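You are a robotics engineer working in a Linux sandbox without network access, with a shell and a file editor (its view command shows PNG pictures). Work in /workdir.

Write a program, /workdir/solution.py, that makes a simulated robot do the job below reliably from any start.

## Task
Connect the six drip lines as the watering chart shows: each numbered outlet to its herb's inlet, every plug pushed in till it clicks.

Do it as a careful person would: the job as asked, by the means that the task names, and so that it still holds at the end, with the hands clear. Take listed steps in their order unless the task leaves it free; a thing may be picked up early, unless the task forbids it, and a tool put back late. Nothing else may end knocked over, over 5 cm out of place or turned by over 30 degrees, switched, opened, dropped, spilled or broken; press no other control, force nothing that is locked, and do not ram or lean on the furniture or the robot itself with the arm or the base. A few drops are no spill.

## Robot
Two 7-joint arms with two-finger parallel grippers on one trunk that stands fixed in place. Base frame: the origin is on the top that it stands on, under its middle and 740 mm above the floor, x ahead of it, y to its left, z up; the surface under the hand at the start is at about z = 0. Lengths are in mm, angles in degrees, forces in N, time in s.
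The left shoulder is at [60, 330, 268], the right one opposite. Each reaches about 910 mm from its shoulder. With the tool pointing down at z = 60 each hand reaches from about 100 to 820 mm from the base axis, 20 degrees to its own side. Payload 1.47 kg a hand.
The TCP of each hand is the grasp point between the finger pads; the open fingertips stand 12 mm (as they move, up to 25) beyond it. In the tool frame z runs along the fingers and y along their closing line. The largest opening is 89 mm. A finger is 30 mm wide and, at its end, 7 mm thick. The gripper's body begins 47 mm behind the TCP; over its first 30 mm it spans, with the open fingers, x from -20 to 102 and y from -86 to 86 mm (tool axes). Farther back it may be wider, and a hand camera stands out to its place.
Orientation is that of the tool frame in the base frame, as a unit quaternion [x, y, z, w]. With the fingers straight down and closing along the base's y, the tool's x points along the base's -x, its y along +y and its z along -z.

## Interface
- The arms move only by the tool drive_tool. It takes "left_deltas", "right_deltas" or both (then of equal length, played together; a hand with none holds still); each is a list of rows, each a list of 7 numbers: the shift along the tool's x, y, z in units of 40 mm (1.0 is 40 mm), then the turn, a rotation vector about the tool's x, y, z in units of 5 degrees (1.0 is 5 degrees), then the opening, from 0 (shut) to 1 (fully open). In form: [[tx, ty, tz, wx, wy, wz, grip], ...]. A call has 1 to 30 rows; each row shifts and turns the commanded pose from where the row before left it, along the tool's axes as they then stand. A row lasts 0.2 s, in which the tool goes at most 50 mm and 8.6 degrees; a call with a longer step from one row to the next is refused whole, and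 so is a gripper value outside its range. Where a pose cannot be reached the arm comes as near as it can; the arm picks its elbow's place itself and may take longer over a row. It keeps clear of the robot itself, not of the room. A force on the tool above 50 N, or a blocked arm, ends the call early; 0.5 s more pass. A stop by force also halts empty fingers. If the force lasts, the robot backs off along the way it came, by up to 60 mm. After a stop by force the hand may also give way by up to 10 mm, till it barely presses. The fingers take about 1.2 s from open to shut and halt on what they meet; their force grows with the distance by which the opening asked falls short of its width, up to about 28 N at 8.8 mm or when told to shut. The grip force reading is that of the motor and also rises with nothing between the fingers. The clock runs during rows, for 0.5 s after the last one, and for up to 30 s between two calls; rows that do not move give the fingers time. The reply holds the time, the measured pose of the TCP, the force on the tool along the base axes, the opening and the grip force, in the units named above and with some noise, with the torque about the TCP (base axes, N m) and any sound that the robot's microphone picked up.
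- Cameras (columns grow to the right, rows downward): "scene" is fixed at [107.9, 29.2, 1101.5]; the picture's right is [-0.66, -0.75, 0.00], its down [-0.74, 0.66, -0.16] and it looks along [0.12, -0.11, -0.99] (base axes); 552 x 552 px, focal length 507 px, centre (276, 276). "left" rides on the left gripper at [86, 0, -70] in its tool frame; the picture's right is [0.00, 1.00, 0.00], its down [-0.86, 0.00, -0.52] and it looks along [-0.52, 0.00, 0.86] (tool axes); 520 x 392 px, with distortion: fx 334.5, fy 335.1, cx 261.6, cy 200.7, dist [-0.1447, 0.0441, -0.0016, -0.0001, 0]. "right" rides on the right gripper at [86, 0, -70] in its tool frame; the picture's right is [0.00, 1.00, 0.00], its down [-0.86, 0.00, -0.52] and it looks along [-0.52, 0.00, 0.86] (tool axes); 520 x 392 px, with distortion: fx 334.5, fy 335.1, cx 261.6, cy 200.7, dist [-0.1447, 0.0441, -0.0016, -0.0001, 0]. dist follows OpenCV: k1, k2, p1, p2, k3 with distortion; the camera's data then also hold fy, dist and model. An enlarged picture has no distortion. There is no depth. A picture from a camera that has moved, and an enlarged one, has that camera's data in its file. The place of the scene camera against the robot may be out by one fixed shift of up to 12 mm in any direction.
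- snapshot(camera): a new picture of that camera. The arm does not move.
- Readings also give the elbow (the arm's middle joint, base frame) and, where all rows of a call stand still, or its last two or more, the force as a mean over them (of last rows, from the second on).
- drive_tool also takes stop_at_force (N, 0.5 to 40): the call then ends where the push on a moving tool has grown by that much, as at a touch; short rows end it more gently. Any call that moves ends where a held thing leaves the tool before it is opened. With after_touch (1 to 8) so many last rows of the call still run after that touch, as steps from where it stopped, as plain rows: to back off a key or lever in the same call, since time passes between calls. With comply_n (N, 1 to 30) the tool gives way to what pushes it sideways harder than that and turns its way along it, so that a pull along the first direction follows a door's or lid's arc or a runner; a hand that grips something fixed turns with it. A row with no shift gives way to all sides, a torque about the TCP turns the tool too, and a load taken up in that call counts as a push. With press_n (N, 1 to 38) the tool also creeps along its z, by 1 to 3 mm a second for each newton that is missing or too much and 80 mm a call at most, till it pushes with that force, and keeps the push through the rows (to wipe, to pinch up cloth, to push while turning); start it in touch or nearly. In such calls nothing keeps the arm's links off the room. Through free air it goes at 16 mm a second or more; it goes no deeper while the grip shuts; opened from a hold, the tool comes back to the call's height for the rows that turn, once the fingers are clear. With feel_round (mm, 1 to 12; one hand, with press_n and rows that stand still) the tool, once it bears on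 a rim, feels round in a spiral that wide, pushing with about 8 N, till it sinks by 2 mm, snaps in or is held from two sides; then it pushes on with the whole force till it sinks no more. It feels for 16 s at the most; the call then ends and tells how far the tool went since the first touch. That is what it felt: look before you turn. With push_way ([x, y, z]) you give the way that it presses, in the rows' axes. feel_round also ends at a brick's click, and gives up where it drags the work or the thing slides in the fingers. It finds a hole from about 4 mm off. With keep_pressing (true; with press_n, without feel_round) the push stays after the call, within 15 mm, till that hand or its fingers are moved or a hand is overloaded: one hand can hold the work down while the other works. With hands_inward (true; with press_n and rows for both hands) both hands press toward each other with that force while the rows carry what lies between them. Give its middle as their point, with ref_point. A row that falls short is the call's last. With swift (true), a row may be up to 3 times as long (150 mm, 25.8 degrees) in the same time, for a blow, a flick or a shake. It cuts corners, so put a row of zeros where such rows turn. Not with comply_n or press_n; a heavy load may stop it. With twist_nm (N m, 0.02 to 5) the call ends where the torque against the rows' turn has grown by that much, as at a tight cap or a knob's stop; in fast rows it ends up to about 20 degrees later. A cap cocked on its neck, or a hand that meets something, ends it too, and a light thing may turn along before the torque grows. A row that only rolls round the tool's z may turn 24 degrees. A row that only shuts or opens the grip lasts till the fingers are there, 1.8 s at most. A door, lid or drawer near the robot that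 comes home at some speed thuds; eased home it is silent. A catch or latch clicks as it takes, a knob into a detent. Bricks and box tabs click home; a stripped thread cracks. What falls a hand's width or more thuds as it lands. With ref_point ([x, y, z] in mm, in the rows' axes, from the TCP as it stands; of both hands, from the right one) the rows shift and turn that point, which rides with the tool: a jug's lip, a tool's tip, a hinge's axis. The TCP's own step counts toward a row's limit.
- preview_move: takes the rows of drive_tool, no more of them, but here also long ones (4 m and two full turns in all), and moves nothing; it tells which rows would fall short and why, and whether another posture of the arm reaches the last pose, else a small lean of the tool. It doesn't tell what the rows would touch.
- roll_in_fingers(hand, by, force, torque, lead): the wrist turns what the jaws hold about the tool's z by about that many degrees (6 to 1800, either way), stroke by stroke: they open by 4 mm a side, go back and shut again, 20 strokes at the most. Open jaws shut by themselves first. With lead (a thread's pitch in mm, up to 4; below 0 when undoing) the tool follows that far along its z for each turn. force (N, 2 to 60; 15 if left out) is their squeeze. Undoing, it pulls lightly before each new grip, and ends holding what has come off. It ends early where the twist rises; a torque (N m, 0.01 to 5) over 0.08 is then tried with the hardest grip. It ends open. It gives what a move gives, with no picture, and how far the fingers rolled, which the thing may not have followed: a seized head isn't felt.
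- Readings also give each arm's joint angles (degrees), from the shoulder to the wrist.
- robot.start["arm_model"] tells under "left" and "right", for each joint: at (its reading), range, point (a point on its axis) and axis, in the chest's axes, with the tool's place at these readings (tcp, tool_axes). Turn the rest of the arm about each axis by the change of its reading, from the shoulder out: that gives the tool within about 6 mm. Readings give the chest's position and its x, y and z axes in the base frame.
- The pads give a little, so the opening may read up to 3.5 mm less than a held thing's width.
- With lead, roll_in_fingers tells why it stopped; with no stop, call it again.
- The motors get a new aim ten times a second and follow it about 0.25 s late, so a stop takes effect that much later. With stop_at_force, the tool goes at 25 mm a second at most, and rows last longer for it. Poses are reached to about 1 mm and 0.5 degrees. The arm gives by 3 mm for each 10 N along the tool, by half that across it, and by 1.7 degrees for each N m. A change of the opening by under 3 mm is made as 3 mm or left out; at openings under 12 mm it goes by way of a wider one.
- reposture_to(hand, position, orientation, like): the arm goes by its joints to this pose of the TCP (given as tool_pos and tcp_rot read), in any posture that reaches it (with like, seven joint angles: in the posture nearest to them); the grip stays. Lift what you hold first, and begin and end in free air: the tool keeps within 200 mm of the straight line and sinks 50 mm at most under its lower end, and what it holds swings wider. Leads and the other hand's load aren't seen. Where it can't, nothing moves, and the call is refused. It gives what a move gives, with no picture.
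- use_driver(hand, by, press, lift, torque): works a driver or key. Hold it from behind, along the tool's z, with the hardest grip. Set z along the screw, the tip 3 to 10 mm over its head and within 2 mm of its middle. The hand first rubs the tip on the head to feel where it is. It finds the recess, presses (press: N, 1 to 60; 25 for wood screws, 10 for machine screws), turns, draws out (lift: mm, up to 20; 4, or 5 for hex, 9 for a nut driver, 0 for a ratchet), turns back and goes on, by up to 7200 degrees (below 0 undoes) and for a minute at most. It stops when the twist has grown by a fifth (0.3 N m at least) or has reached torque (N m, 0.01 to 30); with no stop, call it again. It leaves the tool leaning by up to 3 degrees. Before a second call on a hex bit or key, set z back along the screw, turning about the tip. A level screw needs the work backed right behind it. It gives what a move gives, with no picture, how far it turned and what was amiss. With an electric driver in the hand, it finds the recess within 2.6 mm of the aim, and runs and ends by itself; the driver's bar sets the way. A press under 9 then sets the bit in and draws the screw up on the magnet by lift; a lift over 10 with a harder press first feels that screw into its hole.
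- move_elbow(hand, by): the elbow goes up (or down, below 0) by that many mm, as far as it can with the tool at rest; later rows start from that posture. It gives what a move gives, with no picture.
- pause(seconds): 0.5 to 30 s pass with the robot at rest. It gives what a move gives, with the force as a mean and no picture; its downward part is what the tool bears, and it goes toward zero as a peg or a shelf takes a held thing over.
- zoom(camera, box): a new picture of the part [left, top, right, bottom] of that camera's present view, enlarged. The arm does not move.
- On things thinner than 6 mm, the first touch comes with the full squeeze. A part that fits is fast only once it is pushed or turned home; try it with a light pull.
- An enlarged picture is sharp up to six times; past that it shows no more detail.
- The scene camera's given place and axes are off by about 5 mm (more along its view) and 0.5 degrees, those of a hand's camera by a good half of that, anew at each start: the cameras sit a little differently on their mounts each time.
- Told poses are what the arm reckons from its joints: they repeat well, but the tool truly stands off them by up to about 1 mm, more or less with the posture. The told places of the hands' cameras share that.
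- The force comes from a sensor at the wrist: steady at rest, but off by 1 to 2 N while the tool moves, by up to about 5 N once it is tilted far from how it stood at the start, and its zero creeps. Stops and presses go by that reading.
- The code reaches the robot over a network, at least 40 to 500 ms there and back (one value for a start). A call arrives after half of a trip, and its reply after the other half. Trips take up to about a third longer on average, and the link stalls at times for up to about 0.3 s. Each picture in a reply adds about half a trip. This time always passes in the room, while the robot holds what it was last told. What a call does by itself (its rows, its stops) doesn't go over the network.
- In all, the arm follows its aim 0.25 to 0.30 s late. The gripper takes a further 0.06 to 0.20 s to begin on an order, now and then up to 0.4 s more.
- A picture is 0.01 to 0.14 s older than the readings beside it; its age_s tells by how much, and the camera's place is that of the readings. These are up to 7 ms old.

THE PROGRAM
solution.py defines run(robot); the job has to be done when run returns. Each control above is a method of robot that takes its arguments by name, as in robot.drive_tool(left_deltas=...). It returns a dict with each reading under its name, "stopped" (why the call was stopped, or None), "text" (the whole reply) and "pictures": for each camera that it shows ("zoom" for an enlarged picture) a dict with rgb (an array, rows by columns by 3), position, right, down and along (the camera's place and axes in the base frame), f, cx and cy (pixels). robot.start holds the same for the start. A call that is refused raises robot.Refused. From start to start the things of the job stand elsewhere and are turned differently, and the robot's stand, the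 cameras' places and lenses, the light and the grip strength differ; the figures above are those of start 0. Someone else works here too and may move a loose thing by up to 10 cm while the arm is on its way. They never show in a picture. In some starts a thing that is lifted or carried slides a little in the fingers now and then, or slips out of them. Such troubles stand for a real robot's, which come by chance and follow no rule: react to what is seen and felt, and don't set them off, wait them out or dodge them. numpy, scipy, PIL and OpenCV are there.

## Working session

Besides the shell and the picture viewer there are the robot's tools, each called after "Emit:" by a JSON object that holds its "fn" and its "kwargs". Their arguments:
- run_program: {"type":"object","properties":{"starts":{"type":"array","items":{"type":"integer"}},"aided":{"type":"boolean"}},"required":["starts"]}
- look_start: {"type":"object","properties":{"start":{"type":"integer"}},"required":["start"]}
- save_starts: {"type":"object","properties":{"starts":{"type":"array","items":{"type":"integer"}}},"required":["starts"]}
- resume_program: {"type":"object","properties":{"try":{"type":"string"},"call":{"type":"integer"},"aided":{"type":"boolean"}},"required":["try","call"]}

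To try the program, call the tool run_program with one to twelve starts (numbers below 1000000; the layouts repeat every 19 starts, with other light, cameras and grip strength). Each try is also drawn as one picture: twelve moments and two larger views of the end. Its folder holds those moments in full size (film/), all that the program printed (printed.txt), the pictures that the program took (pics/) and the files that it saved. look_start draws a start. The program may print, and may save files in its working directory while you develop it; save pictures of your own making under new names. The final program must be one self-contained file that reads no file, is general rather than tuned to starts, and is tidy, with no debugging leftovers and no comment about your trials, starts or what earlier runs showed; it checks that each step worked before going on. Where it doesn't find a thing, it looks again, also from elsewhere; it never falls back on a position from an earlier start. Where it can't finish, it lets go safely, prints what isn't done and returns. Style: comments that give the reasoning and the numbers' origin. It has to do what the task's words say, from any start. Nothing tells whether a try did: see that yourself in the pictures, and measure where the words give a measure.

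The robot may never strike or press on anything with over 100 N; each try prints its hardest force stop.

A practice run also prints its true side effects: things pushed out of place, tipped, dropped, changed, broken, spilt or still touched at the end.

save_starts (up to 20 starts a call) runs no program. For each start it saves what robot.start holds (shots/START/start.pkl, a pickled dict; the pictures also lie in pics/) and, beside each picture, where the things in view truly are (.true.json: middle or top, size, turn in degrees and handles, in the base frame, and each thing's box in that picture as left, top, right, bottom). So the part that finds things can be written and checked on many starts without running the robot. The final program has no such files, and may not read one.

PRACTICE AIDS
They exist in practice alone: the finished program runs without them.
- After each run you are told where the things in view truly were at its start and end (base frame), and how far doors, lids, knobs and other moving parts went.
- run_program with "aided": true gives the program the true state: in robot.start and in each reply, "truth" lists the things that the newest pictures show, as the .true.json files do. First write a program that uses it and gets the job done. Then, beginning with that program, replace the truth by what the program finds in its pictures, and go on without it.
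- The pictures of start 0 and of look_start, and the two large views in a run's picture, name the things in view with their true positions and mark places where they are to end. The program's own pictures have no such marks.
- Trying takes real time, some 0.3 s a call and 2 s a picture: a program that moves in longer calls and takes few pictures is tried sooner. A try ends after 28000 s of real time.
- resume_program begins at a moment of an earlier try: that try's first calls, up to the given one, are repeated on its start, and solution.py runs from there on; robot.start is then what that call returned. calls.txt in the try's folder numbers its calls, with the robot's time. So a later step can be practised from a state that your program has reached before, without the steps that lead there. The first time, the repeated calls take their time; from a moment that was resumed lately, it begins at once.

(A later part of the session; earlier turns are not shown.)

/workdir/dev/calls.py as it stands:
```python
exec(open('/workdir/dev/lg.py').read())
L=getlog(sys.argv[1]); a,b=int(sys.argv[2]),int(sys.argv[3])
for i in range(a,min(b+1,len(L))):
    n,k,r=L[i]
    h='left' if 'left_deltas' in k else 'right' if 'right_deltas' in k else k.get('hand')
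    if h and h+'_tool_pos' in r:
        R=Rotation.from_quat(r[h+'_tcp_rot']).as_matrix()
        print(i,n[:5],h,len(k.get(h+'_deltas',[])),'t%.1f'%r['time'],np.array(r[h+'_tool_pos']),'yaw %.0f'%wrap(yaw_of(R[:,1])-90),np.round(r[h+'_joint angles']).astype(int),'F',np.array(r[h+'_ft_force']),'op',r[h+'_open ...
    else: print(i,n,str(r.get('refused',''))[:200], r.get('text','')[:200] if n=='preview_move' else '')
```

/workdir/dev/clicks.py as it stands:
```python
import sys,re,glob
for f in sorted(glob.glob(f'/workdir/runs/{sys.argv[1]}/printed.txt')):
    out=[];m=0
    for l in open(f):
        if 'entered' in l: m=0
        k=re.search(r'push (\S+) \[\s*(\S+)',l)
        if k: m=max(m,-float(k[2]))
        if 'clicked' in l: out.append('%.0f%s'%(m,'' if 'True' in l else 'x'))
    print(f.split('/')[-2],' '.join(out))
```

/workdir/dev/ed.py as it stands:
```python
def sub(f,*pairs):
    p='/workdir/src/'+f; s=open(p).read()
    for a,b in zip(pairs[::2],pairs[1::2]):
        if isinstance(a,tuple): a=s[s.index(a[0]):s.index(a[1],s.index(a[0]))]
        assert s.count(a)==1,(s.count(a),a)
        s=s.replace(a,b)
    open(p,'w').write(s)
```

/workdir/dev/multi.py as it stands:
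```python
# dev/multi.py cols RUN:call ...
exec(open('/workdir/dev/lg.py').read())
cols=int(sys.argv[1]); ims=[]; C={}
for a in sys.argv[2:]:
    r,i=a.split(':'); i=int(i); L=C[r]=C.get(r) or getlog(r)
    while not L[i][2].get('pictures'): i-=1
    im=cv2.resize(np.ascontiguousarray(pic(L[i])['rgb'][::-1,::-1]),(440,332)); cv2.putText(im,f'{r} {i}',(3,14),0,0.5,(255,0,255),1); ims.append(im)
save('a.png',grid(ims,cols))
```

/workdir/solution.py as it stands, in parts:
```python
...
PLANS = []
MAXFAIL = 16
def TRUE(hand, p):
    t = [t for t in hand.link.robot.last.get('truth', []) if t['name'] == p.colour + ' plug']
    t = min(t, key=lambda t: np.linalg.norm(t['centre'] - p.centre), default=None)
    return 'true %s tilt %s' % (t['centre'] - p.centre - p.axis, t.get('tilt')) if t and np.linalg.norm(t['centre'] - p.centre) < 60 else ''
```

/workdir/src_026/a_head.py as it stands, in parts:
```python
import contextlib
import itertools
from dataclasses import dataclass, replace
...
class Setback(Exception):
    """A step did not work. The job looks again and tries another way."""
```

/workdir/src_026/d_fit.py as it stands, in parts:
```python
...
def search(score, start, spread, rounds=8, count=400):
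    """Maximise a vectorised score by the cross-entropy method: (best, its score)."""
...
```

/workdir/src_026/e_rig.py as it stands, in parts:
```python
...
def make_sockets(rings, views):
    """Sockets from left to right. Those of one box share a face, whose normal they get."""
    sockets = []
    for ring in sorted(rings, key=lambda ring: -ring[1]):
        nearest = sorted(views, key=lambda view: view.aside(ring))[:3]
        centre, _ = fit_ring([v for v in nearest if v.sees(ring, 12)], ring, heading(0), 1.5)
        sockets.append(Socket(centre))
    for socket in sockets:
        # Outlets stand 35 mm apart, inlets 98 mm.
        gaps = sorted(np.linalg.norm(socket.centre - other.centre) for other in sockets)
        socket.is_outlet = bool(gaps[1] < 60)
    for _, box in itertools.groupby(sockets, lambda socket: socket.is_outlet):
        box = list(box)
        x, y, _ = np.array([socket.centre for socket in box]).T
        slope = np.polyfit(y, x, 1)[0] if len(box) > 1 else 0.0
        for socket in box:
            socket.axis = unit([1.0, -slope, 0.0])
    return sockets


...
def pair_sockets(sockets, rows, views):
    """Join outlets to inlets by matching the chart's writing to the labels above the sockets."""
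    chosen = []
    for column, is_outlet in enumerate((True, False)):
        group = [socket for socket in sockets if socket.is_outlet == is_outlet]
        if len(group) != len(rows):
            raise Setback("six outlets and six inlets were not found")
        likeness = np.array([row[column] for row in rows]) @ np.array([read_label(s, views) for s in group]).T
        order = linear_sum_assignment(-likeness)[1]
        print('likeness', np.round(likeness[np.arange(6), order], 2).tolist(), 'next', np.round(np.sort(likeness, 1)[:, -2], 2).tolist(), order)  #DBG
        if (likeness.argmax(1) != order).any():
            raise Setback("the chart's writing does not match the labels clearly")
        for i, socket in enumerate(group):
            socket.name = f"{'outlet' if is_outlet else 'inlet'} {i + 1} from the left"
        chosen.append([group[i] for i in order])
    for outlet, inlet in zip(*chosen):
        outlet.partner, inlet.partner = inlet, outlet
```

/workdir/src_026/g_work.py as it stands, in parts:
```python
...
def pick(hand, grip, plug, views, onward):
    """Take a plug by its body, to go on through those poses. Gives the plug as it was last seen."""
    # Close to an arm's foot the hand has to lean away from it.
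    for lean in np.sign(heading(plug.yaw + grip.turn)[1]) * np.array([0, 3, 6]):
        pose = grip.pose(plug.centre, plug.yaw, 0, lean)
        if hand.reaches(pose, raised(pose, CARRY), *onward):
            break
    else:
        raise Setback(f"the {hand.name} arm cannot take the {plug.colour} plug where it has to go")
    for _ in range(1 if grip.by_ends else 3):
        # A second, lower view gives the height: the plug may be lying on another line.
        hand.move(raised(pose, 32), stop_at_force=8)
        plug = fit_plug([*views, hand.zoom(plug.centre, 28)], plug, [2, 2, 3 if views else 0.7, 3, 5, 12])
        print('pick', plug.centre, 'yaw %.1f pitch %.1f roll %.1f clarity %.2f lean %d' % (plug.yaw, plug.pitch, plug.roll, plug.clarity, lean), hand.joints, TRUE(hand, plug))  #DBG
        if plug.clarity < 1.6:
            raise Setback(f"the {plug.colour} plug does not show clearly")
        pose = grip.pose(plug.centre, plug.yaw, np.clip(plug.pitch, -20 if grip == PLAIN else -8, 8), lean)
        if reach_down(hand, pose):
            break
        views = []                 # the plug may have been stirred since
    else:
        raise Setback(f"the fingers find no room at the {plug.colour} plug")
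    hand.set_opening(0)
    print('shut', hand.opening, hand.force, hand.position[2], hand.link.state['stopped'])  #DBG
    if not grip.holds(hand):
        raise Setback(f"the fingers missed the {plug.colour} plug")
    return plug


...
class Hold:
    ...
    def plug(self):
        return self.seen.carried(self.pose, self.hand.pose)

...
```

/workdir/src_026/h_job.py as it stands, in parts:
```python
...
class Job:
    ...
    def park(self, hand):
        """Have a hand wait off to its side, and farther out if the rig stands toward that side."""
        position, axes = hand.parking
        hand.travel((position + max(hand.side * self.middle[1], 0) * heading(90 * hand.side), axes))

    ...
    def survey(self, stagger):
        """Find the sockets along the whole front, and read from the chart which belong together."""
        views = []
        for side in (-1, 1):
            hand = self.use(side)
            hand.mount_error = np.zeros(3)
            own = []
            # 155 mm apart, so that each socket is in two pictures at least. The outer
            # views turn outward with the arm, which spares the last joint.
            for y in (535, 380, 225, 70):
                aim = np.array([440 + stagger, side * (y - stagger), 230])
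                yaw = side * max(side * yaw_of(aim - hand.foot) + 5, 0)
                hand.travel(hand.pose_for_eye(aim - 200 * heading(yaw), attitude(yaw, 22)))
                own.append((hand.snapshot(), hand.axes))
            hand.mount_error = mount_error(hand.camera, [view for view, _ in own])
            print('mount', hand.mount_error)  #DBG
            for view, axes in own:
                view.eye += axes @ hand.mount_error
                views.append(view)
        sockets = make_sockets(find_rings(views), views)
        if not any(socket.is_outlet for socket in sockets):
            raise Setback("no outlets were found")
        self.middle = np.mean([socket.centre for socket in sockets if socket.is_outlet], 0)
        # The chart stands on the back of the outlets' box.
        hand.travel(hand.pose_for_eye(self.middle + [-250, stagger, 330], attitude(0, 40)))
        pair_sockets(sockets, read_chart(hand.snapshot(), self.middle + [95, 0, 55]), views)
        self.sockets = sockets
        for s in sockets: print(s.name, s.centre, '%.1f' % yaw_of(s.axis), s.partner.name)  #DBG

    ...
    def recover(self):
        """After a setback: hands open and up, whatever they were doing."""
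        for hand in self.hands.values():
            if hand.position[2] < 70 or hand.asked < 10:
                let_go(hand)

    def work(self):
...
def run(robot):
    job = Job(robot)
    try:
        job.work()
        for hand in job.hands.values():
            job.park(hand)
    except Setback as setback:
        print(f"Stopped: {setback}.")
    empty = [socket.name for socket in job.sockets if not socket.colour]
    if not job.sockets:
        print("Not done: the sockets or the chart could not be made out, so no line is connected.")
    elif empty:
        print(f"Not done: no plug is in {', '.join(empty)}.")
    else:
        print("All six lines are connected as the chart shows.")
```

```bash
cd /workdir && python3 dev/calls.py 026_start18 566 590; python3 dev/multi.py 3 026_start18:562 026_start18:571 026_start18:579 026_start18:614 026_start18:679 026_start18:693 026_start15:228 026_start15:237 026_start15:256
```

```text
566 drive left 1 t962.6 [238.9 244.   30.3] yaw 54 [ 61   2 -21 155 165 -24 107] F [ 2.1 -1.9  8.3] op 15.7  
567 drive left 5 t964.2 [237.3 246.   81.3] yaw 54 [ 60  -8 -21 154 163 -36 108] F [ 0.2 -0.6 -1.6] op 14.7  
568 drive left 1 t965.0 [238.4 243.9  84.6] yaw 54 [ 60  -9 -20 154 163 -36 108] F [ 0.3 -0.1 -2. ] op 14.7  
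569 drive left 10 t969.8 [342.9 229.3  84.3] yaw 0 [ 27   4  -4 137 176 -33  26] F [ 0.3 -0.4 -1.9] op 14.7  
570 drive left 4 t971.2 [385.6 229.7  65.1] yaw -0 [ 15  13   5 129 174 -32  25] F [-0.1  0.2 -1.9] op 14.7  
571 zoom  
572 drive left 1 t972.4 [392.3 231.1  64.7] yaw -3 [ 13  15   6 127 174 -33  20] F [ 0.4 -0.2 -1.9] op 14.7  
573 drive left 6 t974.2 [400.6 230.9  65. ] yaw -3 [  4  17  16 125 169 -34  26] F [-4.9 -0.5 -1. ] op 14.7  
574 drive left 2 t975.2 [400.6 231.2  64.9] yaw -3 [  4  17  16 125 169 -34  25] F [-8.7 -0.2 -0.9] op 14.7  
575 drive left 2 t976.2 [400.7 231.   64.9] yaw -3 [  4  17  16 125 169 -34  26] F [-14.7   2.    1.3] op 14.7  
576 drive left 2 t977.3 [400.4 231.2  65.1] yaw -3 [  4  16  16 126 168 -34  26] F [-4.  -0.6 -3.2] op 14.7  
577 drive left 4 t978.7 [388.1 231.2  66.9] yaw -3 [  5  14  16 129 169 -32  27] F [ 0.6 -0.6 -1.4] op 14.7  
578 drive left 2 t979.7 [386.1 230.4  61.4] yaw -3 [  6  13  16 130 168 -30  28] F [ 0.   0.2 -1.8] op 14.7  
579 zoom  
580 drive left 1 t980.8 [396.8 232.6  62.3] yaw -3 [  4  16  17 127 169 -33  26] F [ 0.1 -0.6 -2. ] op 14.7  
581 drive left 6 t982.9 [401.7 232.2  62. ] yaw -4 [  4  17  16 126 168 -33  26] F [ 0.1  0.6 -1.8] op 14.7  stopped in row 6 (left hand): the force on the tool changed by as much as was asked; the commanded pose now li
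582 drive left 2 t983.9 [401.6 232.1  61.7] yaw -3 [  4  16  16 126 168 -33  26] F [-5.1  2.1  0.4] op 14.7  
583 drive left 2 t985.0 [402.3 232.8  62.1] yaw -3 [  4  17  17 126 168 -33  26] F [-8.2  1.2  2. ] op 14.7  
584 drive left 2 t986.0 [404.4 232.9  62.3] yaw -3 [  3  17  17 125 168 -33  25] F [-8.6  0.7 -1.2] op 14.7  
585 drive left 2 t987.0 [405.7 232.8  62.8] yaw -3 [  3  17  17 125 168 -34  25] F [-11.5   1.2   0.8] op 13.1  
586 drive left 1 t987.8 [405.5 232.7  63.3] yaw -3 [  4  17  17 125 168 -33  26] F [-3.5  1.3 -1.7] op 12.8  
587 drive left 6 t989.3 [386.4 232.5  63.4] yaw -3 [  4  13  17 130 169 -31  26] F [ 0.5 -0.8 -1.7] op 0.0  stopped in row 6 (left hand): the held thing left the tool; the commanded pose is now the measured one
588 drive left 2 t990.3 [383.7 231.3  66.2] yaw -3 [  3  15  18 128 170 -35  26] F [ 0.4 -0.6 -1.9] op 0.0  
589 drive left 1 t991.5 [383.7 231.4  66.1] yaw -3 [  3  15  18 128 170 -35  26] F [ 0.4 -0.5 -1.9] op 20.8  
590 drive left 4 t992.9 [379.4 231.8 116.5] yaw -3 [  1   8  19 126 174 -42  21] F [ 0.9  0.1 -2. ] op 20.8  
```

View /workdir/pics/a.png

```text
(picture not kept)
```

```bash
cd /workdir && cat > dev/stats.py <<'E'
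import sys,re,glob,numpy as np
picks=[];ins=[]
for f in sorted(sum([glob.glob(f'/workdir/runs/{g}/printed.txt') for g in sys.argv[1:]],[])):
    run=f.split('/')[-2]; cur=None
    for l in open(f):
        if m:=re.match(r'\[(\d+)\] pick \[(.*?)\].*pitch (\S+) roll (\S+) clarity (\S+).*?(?:true \[(.*)\])?( tilt.*)?$',l.strip()):
            z=float(m[2].split()[2]); last=(z,float(m[3]),float(m[4]))
            t=re.search(r'true \[(.*)\]',l)
            picks.append((float(m[5]),np.linalg.norm([float(v) for v in t[1].split()]) if t else -1,run,m[1]))
        if m:=re.match(r'\[(\d+)\] shut (\S+) \[.*\] (\S+)',l): cur=dict(run=run,i=m[1],shut=float(m[2]),dz=round(float(m[3])-last[0],1),pick=last,op=[],res=[]); ins.append(cur)
        if m:=re.search(r'in hand.*opening (\S+)',l): cur['op'].append(float(m[1]))
        if m:=re.search(r'clicked (\w+)',l): cur['res'].append(m[1][0])
        if 'sits badly' in l: cur['res'].append('B')
print('low clarity picks'); [print('  %.2f %.1f'%p[:2],*p[2:]) for p in sorted(picks)[:14]]
print('large errors'); [print('  %.2f %.1f'%p[:2],*p[2:]) for p in sorted(picks,key=lambda p:-p[1])[:10]]
ins=[c for c in ins if c['op']]
print(len(ins),'first-try',sum(c['res'][:1]==['T'] for c in ins), 'dz',np.percentile([c['dz'] for c in ins],[5,50,95]))
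for c in ins:
    if c['res']!=['T'] or abs(c['op'][0]-c['shut'])>0.6: print(c)
E
python3 dev/stats.py '026_start*'; python3 dev/clicks.py '026_start*'
```

```text
low clarity picks
  1.67 32.8 026_start18 617
  1.73 31.6 026_start18 625
  1.82 30.9 026_start18 633
  2.15 0.9 026_start5 124
  2.34 0.9 026_start16 364
  2.52 1.3 026_start10 407
  2.52 2.1 026_start18 523
  2.53 1.2 026_start2 228
  2.59 1.4 026_start10 415
  2.63 2.1 026_start1 203
  2.68 0.9 026_start3 163
  2.69 3.6 026_start13 550
  2.70 0.4 026_start2 300
  2.74 2.3 026_start10 146
large errors
  1.67 32.8 026_start18 617
  1.73 31.6 026_start18 625
  1.82 30.9 026_start18 633
  2.69 3.6 026_start13 550
  3.64 2.8 026_start2 71
  3.03 2.7 026_start14 595
  3.20 2.5 026_start1 138
  3.20 2.4 026_start1 464
  3.25 2.4 026_start13 558
  3.35 2.3 026_start1 72
148 first-try 140 dz [17.735 19.7   20.7  ]
{'run': '026_start0', 'i': '224', 'shut': 15.6, 'dz': 21.3, 'pick': (9.3, -0.9, 0.2), 'op': [14.4], 'res': ['T']}
{'run': '026_start1', 'i': '385', 'shut': 13.7, 'dz': 18.3, 'pick': (10.6, 0.4, 22.7), 'op': [14.1, 14.1, 13.7, 13.7], 'res': ['F', 'T']}
{'run': '026_start1', 'i': '582', 'shut': 15.2, 'dz': 18.7, 'pick': (10.1, 0.5, 17.0), 'op': [14.4], 'res': ['T']}
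{'run': '026_start13', 'i': '449', 'shut': 15.6, 'dz': 20.2, 'pick': (9.0, 1.0, -8.3), 'op': [14.8], 'res': ['T']}
{'run': '026_start13', 'i': '519', 'shut': 15.6, 'dz': 19.4, 'pick': (9.6, 0.6, -7.8), 'op': [14.0], 'res': ['T']}
{'run': '026_start14', 'i': '170', 'shut': 16.0, 'dz': 19.2, 'pick': (10.0, 0.1, 0.2), 'op': [16.0, 16.0], 'res': ['F', 'T']}
{'run': '026_start14', 'i': '489', 'shut': 16.0, 'dz': 19.7, 'pick': (10.6, 4.5, 4.2), 'op': [14.1, 14.1], 'res': ['T']}
{'run': '026_start14', 'i': '621', 'shut': 16.0, 'dz': 19.6, 'pick': (9.7, 0.3, 0.2), 'op': [16.0, 16.0, 16.0], 'res': ['F', 'T']}
{'run': '026_start15', 'i': '232', 'shut': 15.7, 'dz': 16.5, 'pick': (19.6, 18.7, 4.2), 'op': [14.8, 14.8, 14.0, 14.0], 'res': ['F', 'F', 'F']}
{'run': '026_start18', 'i': '566', 'shut': 15.7, 'dz': 22.8, 'pick': (7.5, 0.1, -3.3), 'op': [14.7, 14.7], 'res': ['F', 'F']}
{'run': '026_start2', 'i': '232', 'shut': 16.0, 'dz': 18.5, 'pick': (9.7, -2.4, 1.7), 'op': [16.0, 16.0, 15.6, 15.6], 'res': ['F', 'B']}
{'run': '026_start3', 'i': '95', 'shut': 15.6, 'dz': 19.6, 'pick': (10.2, 0.2, -11.6), 'op': [14.0, 14.0], 'res': ['T']}
{'run': '026_start3', 'i': '451', 'shut': 16.1, 'dz': 19.4, 'pick': (10.3, 4.6, -0.4), 'op': [14.0, 14.0], 'res': ['T']}
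{'run': '026_start5', 'i': '336', 'shut': 14.0, 'dz': 19.0, 'pick': (10.1, 0.6, 19.4), 'op': [14.4, 14.0], 'res': ['B']}
{'run': '026_start5', 'i': '451', 'shut': 15.2, 'dz': 19.7, 'pick': (9.5, 0.7, 12.4), 'op': [14.0, 14.0], 'res': ['T']}
{'run': '026_start7', 'i': '197', 'shut': 16.1, 'dz': 20.3, 'pick': (8.5, 0.1, -0.2), 'op': [16.1, 16.1, 16.1], 'res': ['F', 'T']}
026_start0 17 9 12 23 18 10 22 17 18 10 12 11
026_start1 19 12 9 12 11 11 14 13x 9 9 16 12 17
026_start10 19 17 13 15 11 13 9 33 11 12 15 15
026_start13 15 18 19 17 14 17 21 17 17 14 17 11
026_start14 19 12 9 12x 20 19 10 20 26 10 11 14 10x 19
026_start15 17 9 13 12 20 14x 15x 13x 11 10 22 11 9 11 11
026_start16 11 21 14 13 17 20 10 14 9 18 12 13
026_start18 15 14 12 19 21 16 14 21 19 15 13 15x 12x 20
026_start2 23 18 12 14 29x 15 13 11 9 11 11 21 19
026_start3 16 13 17 22 17 14 11 34 14 21 21 16
026_start5 19 14 9 14 20 13 18 12 18 13 19 13
026_start7 14 21 21 17 12x 17 14 19 11 21 12 11 9
```

```bash
cd /workdir && for a in 14:580 18:131 0:563 2:467 16:610; do s=${a%:*}; c=${a#*:}; echo == $a; awk -F'[][]' -v c=$c '$2>=c-30 && $2<=c' runs/026_start$s/printed.txt | cut -c1-100 | grep -v "hop \|loose\|burden"; done; python3 dev/multi.py 3 026_start14:558 026_start14:575 026_start18:126 026_start0:558 026_start2:462 026_start16:605
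```

```text
== 14:580
[553] STEP t=931 connect green [ 306. -330.    9.] ('inlet 6 from the left', 'right', False) 0 7.0
[555] close [ 305.6 -324.2    9.5] yaw -84.2 pitch 0.5 roll 0.3 clarity 2.86 true [ 0.3  0.2 -0.5] t
[558] pick [ 305.6 -324.2    9.4] yaw -84.2 pitch 0.3 roll 0.5 clarity 2.92 lean 0 [ 21.2 -25.6 -16.
[560]    down [-0.1 -0.1  3.5] [ 0.7 -0.8  1. ] True
[561]    down [-0.4 -0.   3.4] [-0.5 -0.6  2.6] True
[566] pick [ 302.5 -324.4    9.3] yaw -85.1 pitch 0.3 roll 0.2 clarity 3.21 lean 0 [ 21.  -26.2 -15.
[568]    down [0.4 0.3 4.1] [ 0.9 -1.3  2.3] True
[569]    down [0.6 0.2 4. ] [ 0.3 -0.9  2.3] True
[574] pick [ 302.9 -324.8    9.4] yaw -85.2 pitch 0.5 roll 0.1 clarity 3.29 lean 0 [ 20.8 -26.5 -15.
[576]    down [0.6 0.1 4.1] [ 0.4 -1.   2.1] True
[577]    down [0.3 0.2 4.2] [ 1.2 -0.9  1.7] True
[580] Trying again: the fingers find no room at the green plug.
== 18:131
[104] STEP t=182 connect orange [332. 100.   9.] ('inlet 3 from the left', 'left', False) 0 7.0
[106] close [330.5 100.3  13. ] yaw 92.8 pitch 7.9 roll 29.0 clarity 3.85 true [-0.4  0.7 -1.1] tilt
[109] pick [330.5 100.9  11.3] yaw 92.6 pitch 8.4 roll 27.3 clarity 3.88 lean 0 [  9.1   0.7  34.7 1
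[111]    down [ 0.3 -0.5  5. ] [ 0.3 -0.1  1.6] True
[112]    down [ 0.  -0.4  4.9] [-0.1  0.4  1. ] True
[117] pick [334.8 100.6   9.6] yaw 90.0 pitch 3.4 roll 0.0 clarity 3.97 lean 0 [ 11.9   7.1  34.7 13
[119]    down [-0.4  0.4  5.4] [0.4 0.3 1.2] True
[120]    down [-0.2  0.2  5.3] [0.1 0.4 2. ] True
[125] pick [334.7 101.1   9.4] yaw 90.0 pitch 3.3 roll -0.2 clarity 3.91 lean 0 [ 10.    4.4  34.6 1
[127]    down [0.6 0.1 5.1] [ 0.2 -0.3  1.2] True
[128]    down [0.6 0.  5.2] [-0.2  0.3  1.2] True
[131] Trying again: the fingers find no room at the orange plug.
== 0:563
[536] STEP t=912 connect green [ 260. -442.    9.] ('inlet 6 from the left', 'right', False) 0 7.0
[538] close [ 259.8 -442.6    9.6] yaw -97.4 pitch 0.5 roll 9.2 clarity 2.87 true [0.4 0.6 0.4] tilt
[541] pick [ 260.  -442.7    9.6] yaw -97.5 pitch 0.4 roll 9.8 clarity 2.98 lean 0 [  0.3 -36.1 -31.
[543]    down [ 1.4 -0.1  5.1] [ 2.  -0.6  1.9] True
[544]    down [ 1.2 -0.   4.2] [2.2 0.1 2.1] True
[549] pick [ 261.2 -443.     9.4] yaw -94.1 pitch 3.1 roll 0.6 clarity 3.36 lean 0 [ -0.2 -36.6 -30.
[551]    down [1.2 0.2 5.1] [ 2.9 -0.1  2.2] True
[552]    down [1.4 0.2 5. ] [ 2.3 -0.5  1.5] True
[557] pick [ 259.4 -443.7    9.3] yaw -94.8 pitch 3.4 roll 2.2 clarity 3.40 lean 0 [  0.2 -35.7 -27.
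[559]    down [0.8 0.  5.4] [ 2.2 -0.6  1.7] True
[560]    down [0.9 0.1 5.3] [ 1.5 -0.2  1.3] True
[563] Trying again: the fingers find no room at the green plug.
== 2:467
[439] STEP t=816 connect red [ 216. -221.    9.] ('outlet 1 from the left', 'right', False) 0 7.0
[442] close [ 216.2 -220.5    9.5] yaw -89.7 pitch 0.2 roll 1.5 clarity 3.54 true [ 0.8 -1.5 -0.5] t
[445] pick [ 216.3 -220.7    9.2] yaw -89.6 pitch 0.3 roll 1.5 clarity 3.69 lean 0 [ 39.  -35.9   5.
[447]    down [ 1.2 -0.4  3. ] [ 0.4 -0.7 -0.2] True
[448]    down [ 1.1 -0.4  2.9] [ 0.4 -0.4  0.6] True
[453] pick [ 216.5 -220.6    9. ] yaw -89.6 pitch 0.3 roll 1.3 clarity 3.98 lean 0 [ 38.7 -35.1   5.
[455]    down [0.2 0.3 3.2] [ 0.6 -0.4  0.2] True
[456]    down [0.5 0.2 3.1] [ 0.5 -0.4 -0.2] True
[461] pick [ 216.5 -220.8    9. ] yaw -89.5 pitch 0.4 roll 1.4 clarity 3.88 lean 0 [ 38.8 -35.2   5.
[463]    down [1.  0.5 2.9] [ 0.5 -0.4 -0.5] True
[464]    down [0.8 0.4 2.7] [ 0.5 -0.6  0.5] True
[467] Trying again: the fingers find no room at the red plug.
== 16:610
[582] STEP t=1014 connect yellow [251. 230.   9.] ('inlet 1 from the left', 'left', False) 0 7.0
[585] close [250.7 229.3   9.9] yaw 90.2 pitch 0.1 roll 1.5 clarity 3.81 true [ 1.3 -0.3 -0.9] tilt 
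[588] pick [250.8 229.7   8.8] yaw 90.2 pitch 0.8 roll 1.2 clarity 3.95 lean 0 [ 33.7 -28.6   1.3 17
[590]    down [ 1.2 -0.7  6. ] [1.3 1.1 2.4] True
[591]    down [ 0.5 -0.2  6.1] [2.1 1.2 2.1] True
[596] pick [249.1 229.6   9.2] yaw 90.9 pitch 1.5 roll -0.0 clarity 4.01 lean 0 [ 33.6 -27.9   2.4 1
[598]    down [ 0.8 -1.   6. ] [1.8 1.2 2.4] True
[599]    down [ 1.1 -0.7  5.3] [1.  1.1 2.8] True
[604] pick [248.9 229.    9.4] yaw 91.0 pitch 1.7 roll -0.1 clarity 4.07 lean 0 [ 33.5 -27.7   3.2 1
[606]    down [ 1.6 -1.2  4.5] [0.9 1.3 2.4] True
[607]    down [ 1.2 -0.9  4.8] [2.1 1.6 1.7] True
[610] Trying again: the fingers find no room at the yellow plug.
```

View /workdir/pics/a.png

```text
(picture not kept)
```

```bash
cd /workdir && python3 dev/stats.py '019_start*' '021_start*' | head -27; python3 - <<'E'
import re,glob,collections
C=collections.Counter()
for f in glob.glob('/workdir/runs/026_start*/printed.txt'):
    n=0
    for l in open(f):
        if 'STEP' in l: n=0
        if '] pick ' in l: n+=1
        if '] shut ' in l: C['ok',n]+=1
        if 'no room' in l: C['no',n]+=1
print(sorted(C.items()))
E
for a in 5:347 2:266 0:208 16:316 1:142 18:388; do s=${a%:*}; c=${a#*:}; echo == $a; awk -F'[][]' -v c=$c '$2>=c-36 && $2<=c' runs/026_start$s/printed.txt | cut -c1-170 | grep -v "hop \|loose\|burden" | awk '/STEP/{b=""} {b=b"\n"$0} END{print b}'; done
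```

```text
low clarity picks
  1.67 8.0 021_start10 501
  2.03 1.1 019_start8 518
  2.04 5.0 021_start13 576
  2.13 1.7 021_start13 589
  2.23 1.1 019_start3 675
  2.30 0.3 019_start9 174
  2.31 1.0 019_start3 68
  2.31 1.0 019_start7 486
  2.35 1.3 019_start8 477
  2.37 0.5 021_start10 353
  2.39 1.2 021_start13 135
  2.41 -1.0 021_start5 658
  2.42 3.8 021_start11 518
  2.43 0.9 019_start11 463
large errors
  1.67 8.0 021_start10 501
  2.04 5.0 021_start13 576
  2.87 4.9 019_start5 326
  2.79 4.2 021_start10 450
  2.42 3.8 021_start11 518
  2.99 3.7 019_start5 211
  2.62 3.5 021_start10 394
  3.15 3.5 019_start3 309
  2.61 3.3 021_start10 379
  3.24 3.1 021_start5 358
282 first-try 249 dz [18.  19.8 20.9]
[(('no', 3), 6), (('ok', 1), 188), (('ok', 2), 3), (('ok', 3), 3)]
== 5:347

[326] STEP t=564 connect white [ 315. -474.    9.] ('inlet 4 from the left', 'right', False) 0 7.0
[329] close [ 312.9 -472.2   11. ] yaw -131.8 pitch 0.5 roll 18.6 clarity 4.10 
[332] pick [ 312.8 -472.6   10.1] yaw -132.0 pitch 0.6 roll 19.4 clarity 4.02 lean 0 [ 17.4 -17.8 -44.6 161.1 -32.2  37.9 -47.4] 
[334]    down [ 0.5  0.  -0.6] [-0.3  0.1  0.6] True
[336] shut 14.0 [-2.7  0.5  6.9] 29.1 None
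[340] ring [-3.   1.4  0.6] clarity 2.13 [  57.1  -23.5  -69.7  160.4  -46.3   29.  -151.4]
[340] in hand [-6.  -0.8  0.8] tip [-6.4 -1.6  5.4] yaw -1.8 pitch 10.4 roll 21.3 clarity 2.65 opening 14.4 
[342] ring [0.  0.3 0. ] clarity 2.09 [  59.8  -21.9  -72.1  159.9  -45.4   27.5 -153.1]
[342] in hand [-1.3  0.1  0.6] tip [-1.5  0.   1.5] yaw -0.3 pitch 2.0 roll 21.4 clarity 2.76 opening 14.0 
[345] laid [0.  0.5 0. ] 14.0
[347] Trying again: the white plug sits badly in the fingers.
== 2:266

[230]    down [-0.9  0.2 -1.9] [-0.2  0.  -0.5] True
[232] shut 16.0 [-0.6 -0.7  4.9] 28.2 None
[236] ring [-1.3 -0.2  0.6] clarity 1.88 [  58.3   -2.4  -29.4  153.5  -11.    23.2 -141.4]
[236] in hand [0.8 0.  0. ] tip [ 0.7 -1.1 -2. ] yaw -2.6 pitch -4.5 roll 1.0 clarity 1.87 opening 16.0 true [-0.3 -0.7 -0.6] tilt 90
[238] entered 3.7 [ 3.7 -0.5 -1.6] [-2.5  0.3 -2.2] False
[238]    push 3.7 [-2.4  0.7 -1.5] [-0.3  0.5  0.1] [ 3.7 -0.5 -1.6]
[239]    push 4.9 [-4.8  0.1 -0.9] [ 0.2  0.2 -0. ] [ 4.9 -0.7 -2.3]
[240]    push 7.6 [-5.1 -0.1 -1.1] [ 0.2  0.2 -0. ] [ 7.6 -0.8 -2.5]
[241]    push 8.0 [-9.4 -0.9  0.7] [-0.1 -0.2 -0.1] [ 8.  -0.7 -2.4]
[242]    push 8.5 [-12.9  -0.2   2. ] [-0.1 -0.1 -0.3] [ 8.5 -0.7 -2.5]
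[243]    push 9.2 [-17.4  -0.2   3.3] [ 0.1  0.4 -0.1] [ 9.2 -0.8 -2.9]
[244]    push 9.3 [-21.5   0.3   3.3] [ 0.1  0.5 -0. ] [ 9.3 -0.9 -3. ]
[245]    push 9.7 [-24.    1.1   2.6] [-0.1  0.3 -0. ] [ 9.7 -1.  -3. ]
[246]    push 11.8 [-24.5   0.8   0.6] [ 0.1  0.  -0.1] [11.8 -0.7 -2.8]
[247]    push 13.4 [-26.    0.    2.1] [ 0.1  0.1 -0.3] [13.4 -0.5 -3.2]
[248]    push 14.8 [-26.4   1.4   0.2] [ 0.2  0.2 -0. ] [14.8 -0.5 -3.6]
[249]    push 16.9 [-27.1   0.7   0.7] [-0.1 -0.1  0.1] [16.9 -0.5 -3.4]
[250]    push 19.3 [-28.5   0.8   1.3] [-0.2  0.1  0. ] [19.3 -0.3 -3.5]
[251]    push 22.0 [-28.6   1.3  -0.3] [-0.2  0.2  0. ] [22.  -0.2 -3.6]
[254] clicked False depth 22.1 [22.1 -0.4 -1.9] [-2.7 -2.2 -6.9]
[257] ring [ 0.3  0.3 -0.3] clarity 2.28 [  56.4   -4.1  -28.4  157.1  -22.    17.6 -134.4]
[257] in hand [-9.3 -0.2 -1. ] tip [-9.3  0.6 -1.9] yaw 1.9 pitch -2.0 roll 2.4 clarity 1.85 opening 16.0 true [-2.7 -0.8  1.1] tilt 89
[259] ring [ 0.4  0.2 -0.5] clarity 1.84 [ 46.5  -1.6 -23.3 157.  -72.2   9.6 -87.7]
[259] in hand [-2.6  0.7 -0.3] tip [-2.7  0.9  0.4] yaw 0.6 pitch 1.6 roll -1.5 clarity 2.41 opening 15.6 true [-1.2 -0.   0.8] tilt 101
[261] ring [-1.  -0.2  0.5] clarity 1.76 [ 47.   -1.4 -23.3 156.9 -63.6   9.9 -95.1]
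[261] in hand [ 2.6 -0.6  0. ] tip [ 2.7 -0.9 -0.4] yaw -0.6 pitch -1.0 roll 2.8 clarity 2.04 opening 15.6 true [-3.1 -0.2  0.8] tilt 100
[264] laid [1.3 0.4 0.7] 15.6
[266] Trying again: the green plug sits badly in the fingers.
== 0:208

[191] STEP t=337 connect red [ 223. -505.    9.] ('outlet 1 from the left', 'right', False) 0 7.0
[194] close [ 223.4 -505.5   10.1] yaw -91.8 pitch 0.0 roll -0.0 clarity 3.20 true [ 0.6  0.5 -1.1] tilt 90
[197] pick [ 223.4 -505.5   10. ] yaw -91.8 pitch -0.3 roll 0.1 clarity 3.35 lean 0 [-16.1 -38.8 -37.6 177.2 -45.8  39.3 -99. ] true [ 0.6  0.5 -1. ] tilt 90
[199]    down [ 0.9 -0.2 -1.1] [ 0.5 -0.1  0. ] True
[201] shut 16.1 [-1.5  1.8  7.3] 28.8 None
[206] laid [0.9 0.  0.7] 15.6
[208] Trying again: stopped in row 19 (right hand): the force on the tool changed by as much as was asked; the commanded pose now lies on the row's line, as far along as 
== 16:316

[300] STEP t=522 connect blue [271. 299.   9.] ('outlet 6 from the left', 'left', False) 0 7.0
[303] close [271.2 297.5   9.1] yaw 85.0 pitch 0.6 roll 0.3 clarity 3.19 true [ 0.8 -0.5 -0.1] tilt 90
[306] pick [271.2 297.6   8.6] yaw 84.9 pitch 0.5 roll 0.1 clarity 3.45 lean 0 [ 25.3 -34.2 -11.9 177.3 -21.8  39.5 -62.5] true [ 0.7 -0.6  0.4] tilt 90
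[308]    down [ 0.2 -0.5  0.6] [-0.1  0.1  0.5] True
[310] shut 16.0 [-0.6  2.2  6.6] 28.9 None
[314] laid [  62.1 -334.4   20.7] 16.0
[316] Trying again: stopped in row 22 (left hand): the force on the tool changed by as much as was asked; the commanded pose now lies on the row's line, as far along as t
== 1:142

[133] STEP t=233 shift green [ 243. -308.    9.] ('inlet 6 from the left', 'right', False) -90 12
[135] close [ 243.7 -308.9   12.7] yaw -104.5 pitch 4.6 roll -1.4 clarity 3.25 true [-0.5  1.8 -3.8] tilt 90
[138] pick [ 242.4 -308.7   10.5] yaw -103.9 pitch 4.3 roll -0.8 clarity 3.20 lean 0 [ 12.4 -30.6 -12.6 171.4  -3.7  50.1  19.2] true [ 0.8  1.7 -1.6] tilt 90
[140]    down [ 0.7  0.4 -0.7] [0.1 0.  0.4] True
[142] shut 0.0 [ 0.3 -0.4  0.9] 38.3 stopped in row 1 (right hand): the held thing left the tool; the commanded pose is now the measured one
[142] Trying again: the fingers missed the green plug.
== 18:388

[384] STEP t=664 shift white [ 398. -580.    9.] ('inlet 4 from the left', 'right', False) 90 12
[388] Trying again: the white plug is not where it was seen.
```

```bash
cd /workdir && cat > /tmp/e.py <<'E'
exec(open('/workdir/dev/ed.py').read())
sub('g_work.py','if plug.clarity < 1.6:','if plug.clarity < 1.95:')
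sub('e_rig.py','''        gaps = sorted(np.linalg.norm(socket.centre - other.centre) for other in sockets)
        socket.is_outlet = bool(gaps[1] < 60)
''','''        socket.is_outlet = any(0 < np.linalg.norm(socket.centre - other.centre) < 60 for other in sockets)
    if len(sockets) != 12 or sum(socket.is_outlet for socket in sockets) != 6:
        raise Setback("six outlets and six inlets were not found")
''','''        if len(group) != len(rows):
            raise Setback("six outlets and six inlets were not found")
''','')
sub('h_job.py','''        if not any(socket.is_outlet for socket in sockets):
            raise Setback("no outlets were found")
''','',
'''            # 155 mm apart, so that each socket is in two pictures at least. The outer
            # views turn outward with the arm, which spares the last joint.
''','''            # The views aim beyond the mat, 155 mm apart, so that each socket is in two pictures
            # at least. The outer ones turn outward with the arm, which spares the last joint.
''',
'''        job.work()
        for hand in job.hands.values():
            job.park(hand)
    except Setback as setback:
        print(f"Stopped: {setback}.")
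''','''        job.work()
    except Setback as setback:
        print(f"Stopped: {setback}.")
    with contextlib.suppress(Setback):
        job.recover()
        for hand in job.hands.values():
            job.park(hand)
''')
sub('a_head.py','import contextlib\n','''"""Connect six drip lines, each from a numbered outlet to the inlet that the watering chart names.

1. Survey. The hand cameras find the twelve brass sockets. The chart's digits and
   words are matched with the labels above the sockets, which pairs them.
2. Choose. Before each step the mat is looked over anew, since the lines drag each
   other about and someone may have moved one. The two plugs of a line are told by
   their colour; any line may serve any pair. A plug that the fingers cannot get at,
   or that is in the way, is first shifted or pulled to a free place.
3. Connect. A plug is taken by its body and held before its socket, where one picture
   shows both. It is pushed in till it clicks, let go, and seen to sit flush.
4. Check. All plugs are looked at again at the end, and whenever one is heard to pop out.

Lengths are in mm, angles in degrees and forces in N, in the base frame unless said otherwise.
"""
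import contextlib
''')
E
python3 /tmp/e.py && sh dev/build.sh && cat > dev/final.sh <<'E'
cd /workdir && cat src/*.py | grep -v '#DBG$' > solution.py && python3 -c "
import ast,re
s=open('/workdir/solution.py').read(); ast.parse(s)
print(len(s.split('\n')),'lines; longest',max(map(len,s.split('\n'))), 'prints',len(re.findall(r'print\(',s)), re.findall(r'DBG|TRUE|PLANS|MAXFAIL|truth|open\(',s))"
E
sh dev/final.sh; python3 -m pyflakes solution.py 2>&1 | head; grep -n "print(" solution.py; tail -60 solution.py
```

```text
undefined set() set()
unused set()
long [] lines 1579
1580 lines; longest 120 prints 6 []
python3.13: No module named pyflakes
1545:                print(f"Looking again: {setback}.")
1559:                print(f"Trying again: {setback}.")
1568:        print(f"Stopped: {setback}.")
1575:        print("Not done: the sockets or the chart could not be made out, so no line is connected.")
1577:        print(f"Not done: no plug is in {', '.join(empty)}.")
1579:        print("All six lines are connected as the chart shows.")
            lay_down(hand, origin if plug.centre[2] < LYING + 4 else PLAIN.pose(self.free_spot(step), plug.yaw), 50)
            raise
        socket.colour = plug.colour
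        let_go(hand)
        if not is_seated(socket, hand.zoom(socket.seat, 30)):
            socket.colour = None
            raise Setback(f"the {plug.colour} plug did not stay in {socket.name}")

    def recover(self):
        """After a setback: hands open and up, whatever they were doing."""
        for hand in self.hands.values():
            if hand.position[2] < 70 or hand.asked < 10:
                let_go(hand)

    def work(self):
        for hand in self.hands.values():
            # The hands may start above the plants: up first, then back.
            x, y, z = hand.position
            hand.move((np.array([x, y, max(z, 300)]), hand.axes),
                      (np.array([min(x, hand.foot[0] + LANE + 40), y, 320]), hand.axes))
        for stagger in (0, 25, -25):
            try:
                self.survey(stagger)
                break
            except Setback as setback:
                print(f"Looking again: {setback}.")
        for _ in range(6 * len(self.sockets)):
            try:
                if all(socket.colour for socket in self.sockets) or "pop" in self.link.sounds:
                    self.link.sounds = ""
                    self.inspect()
                    if all(socket.colour for socket in self.sockets):
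                        return
                step = self.choose()
                if not step:
                    return
                self.tried.append(step)
                {"connect": self.connect, "shift": self.shift, "pull": self.pull}[step.action](step)
            except Setback as setback:
                print(f"Trying again: {setback}.")
                self.recover()


def run(robot):
    job = Job(robot)
    try:
        job.work()
    except Setback as setback:
        print(f"Stopped: {setback}.")
    with contextlib.suppress(Setback):
        job.recover()
        for hand in job.hands.values():
            job.park(hand)
    empty = [socket.name for socket in job.sockets if not socket.colour]
    if not job.sockets:
        print("Not done: the sockets or the chart could not be made out, so no line is connected.")
    elif empty:
        print(f"Not done: no plug is in {', '.join(empty)}.")
    else:
        print("All six lines are connected as the chart shows.")
```

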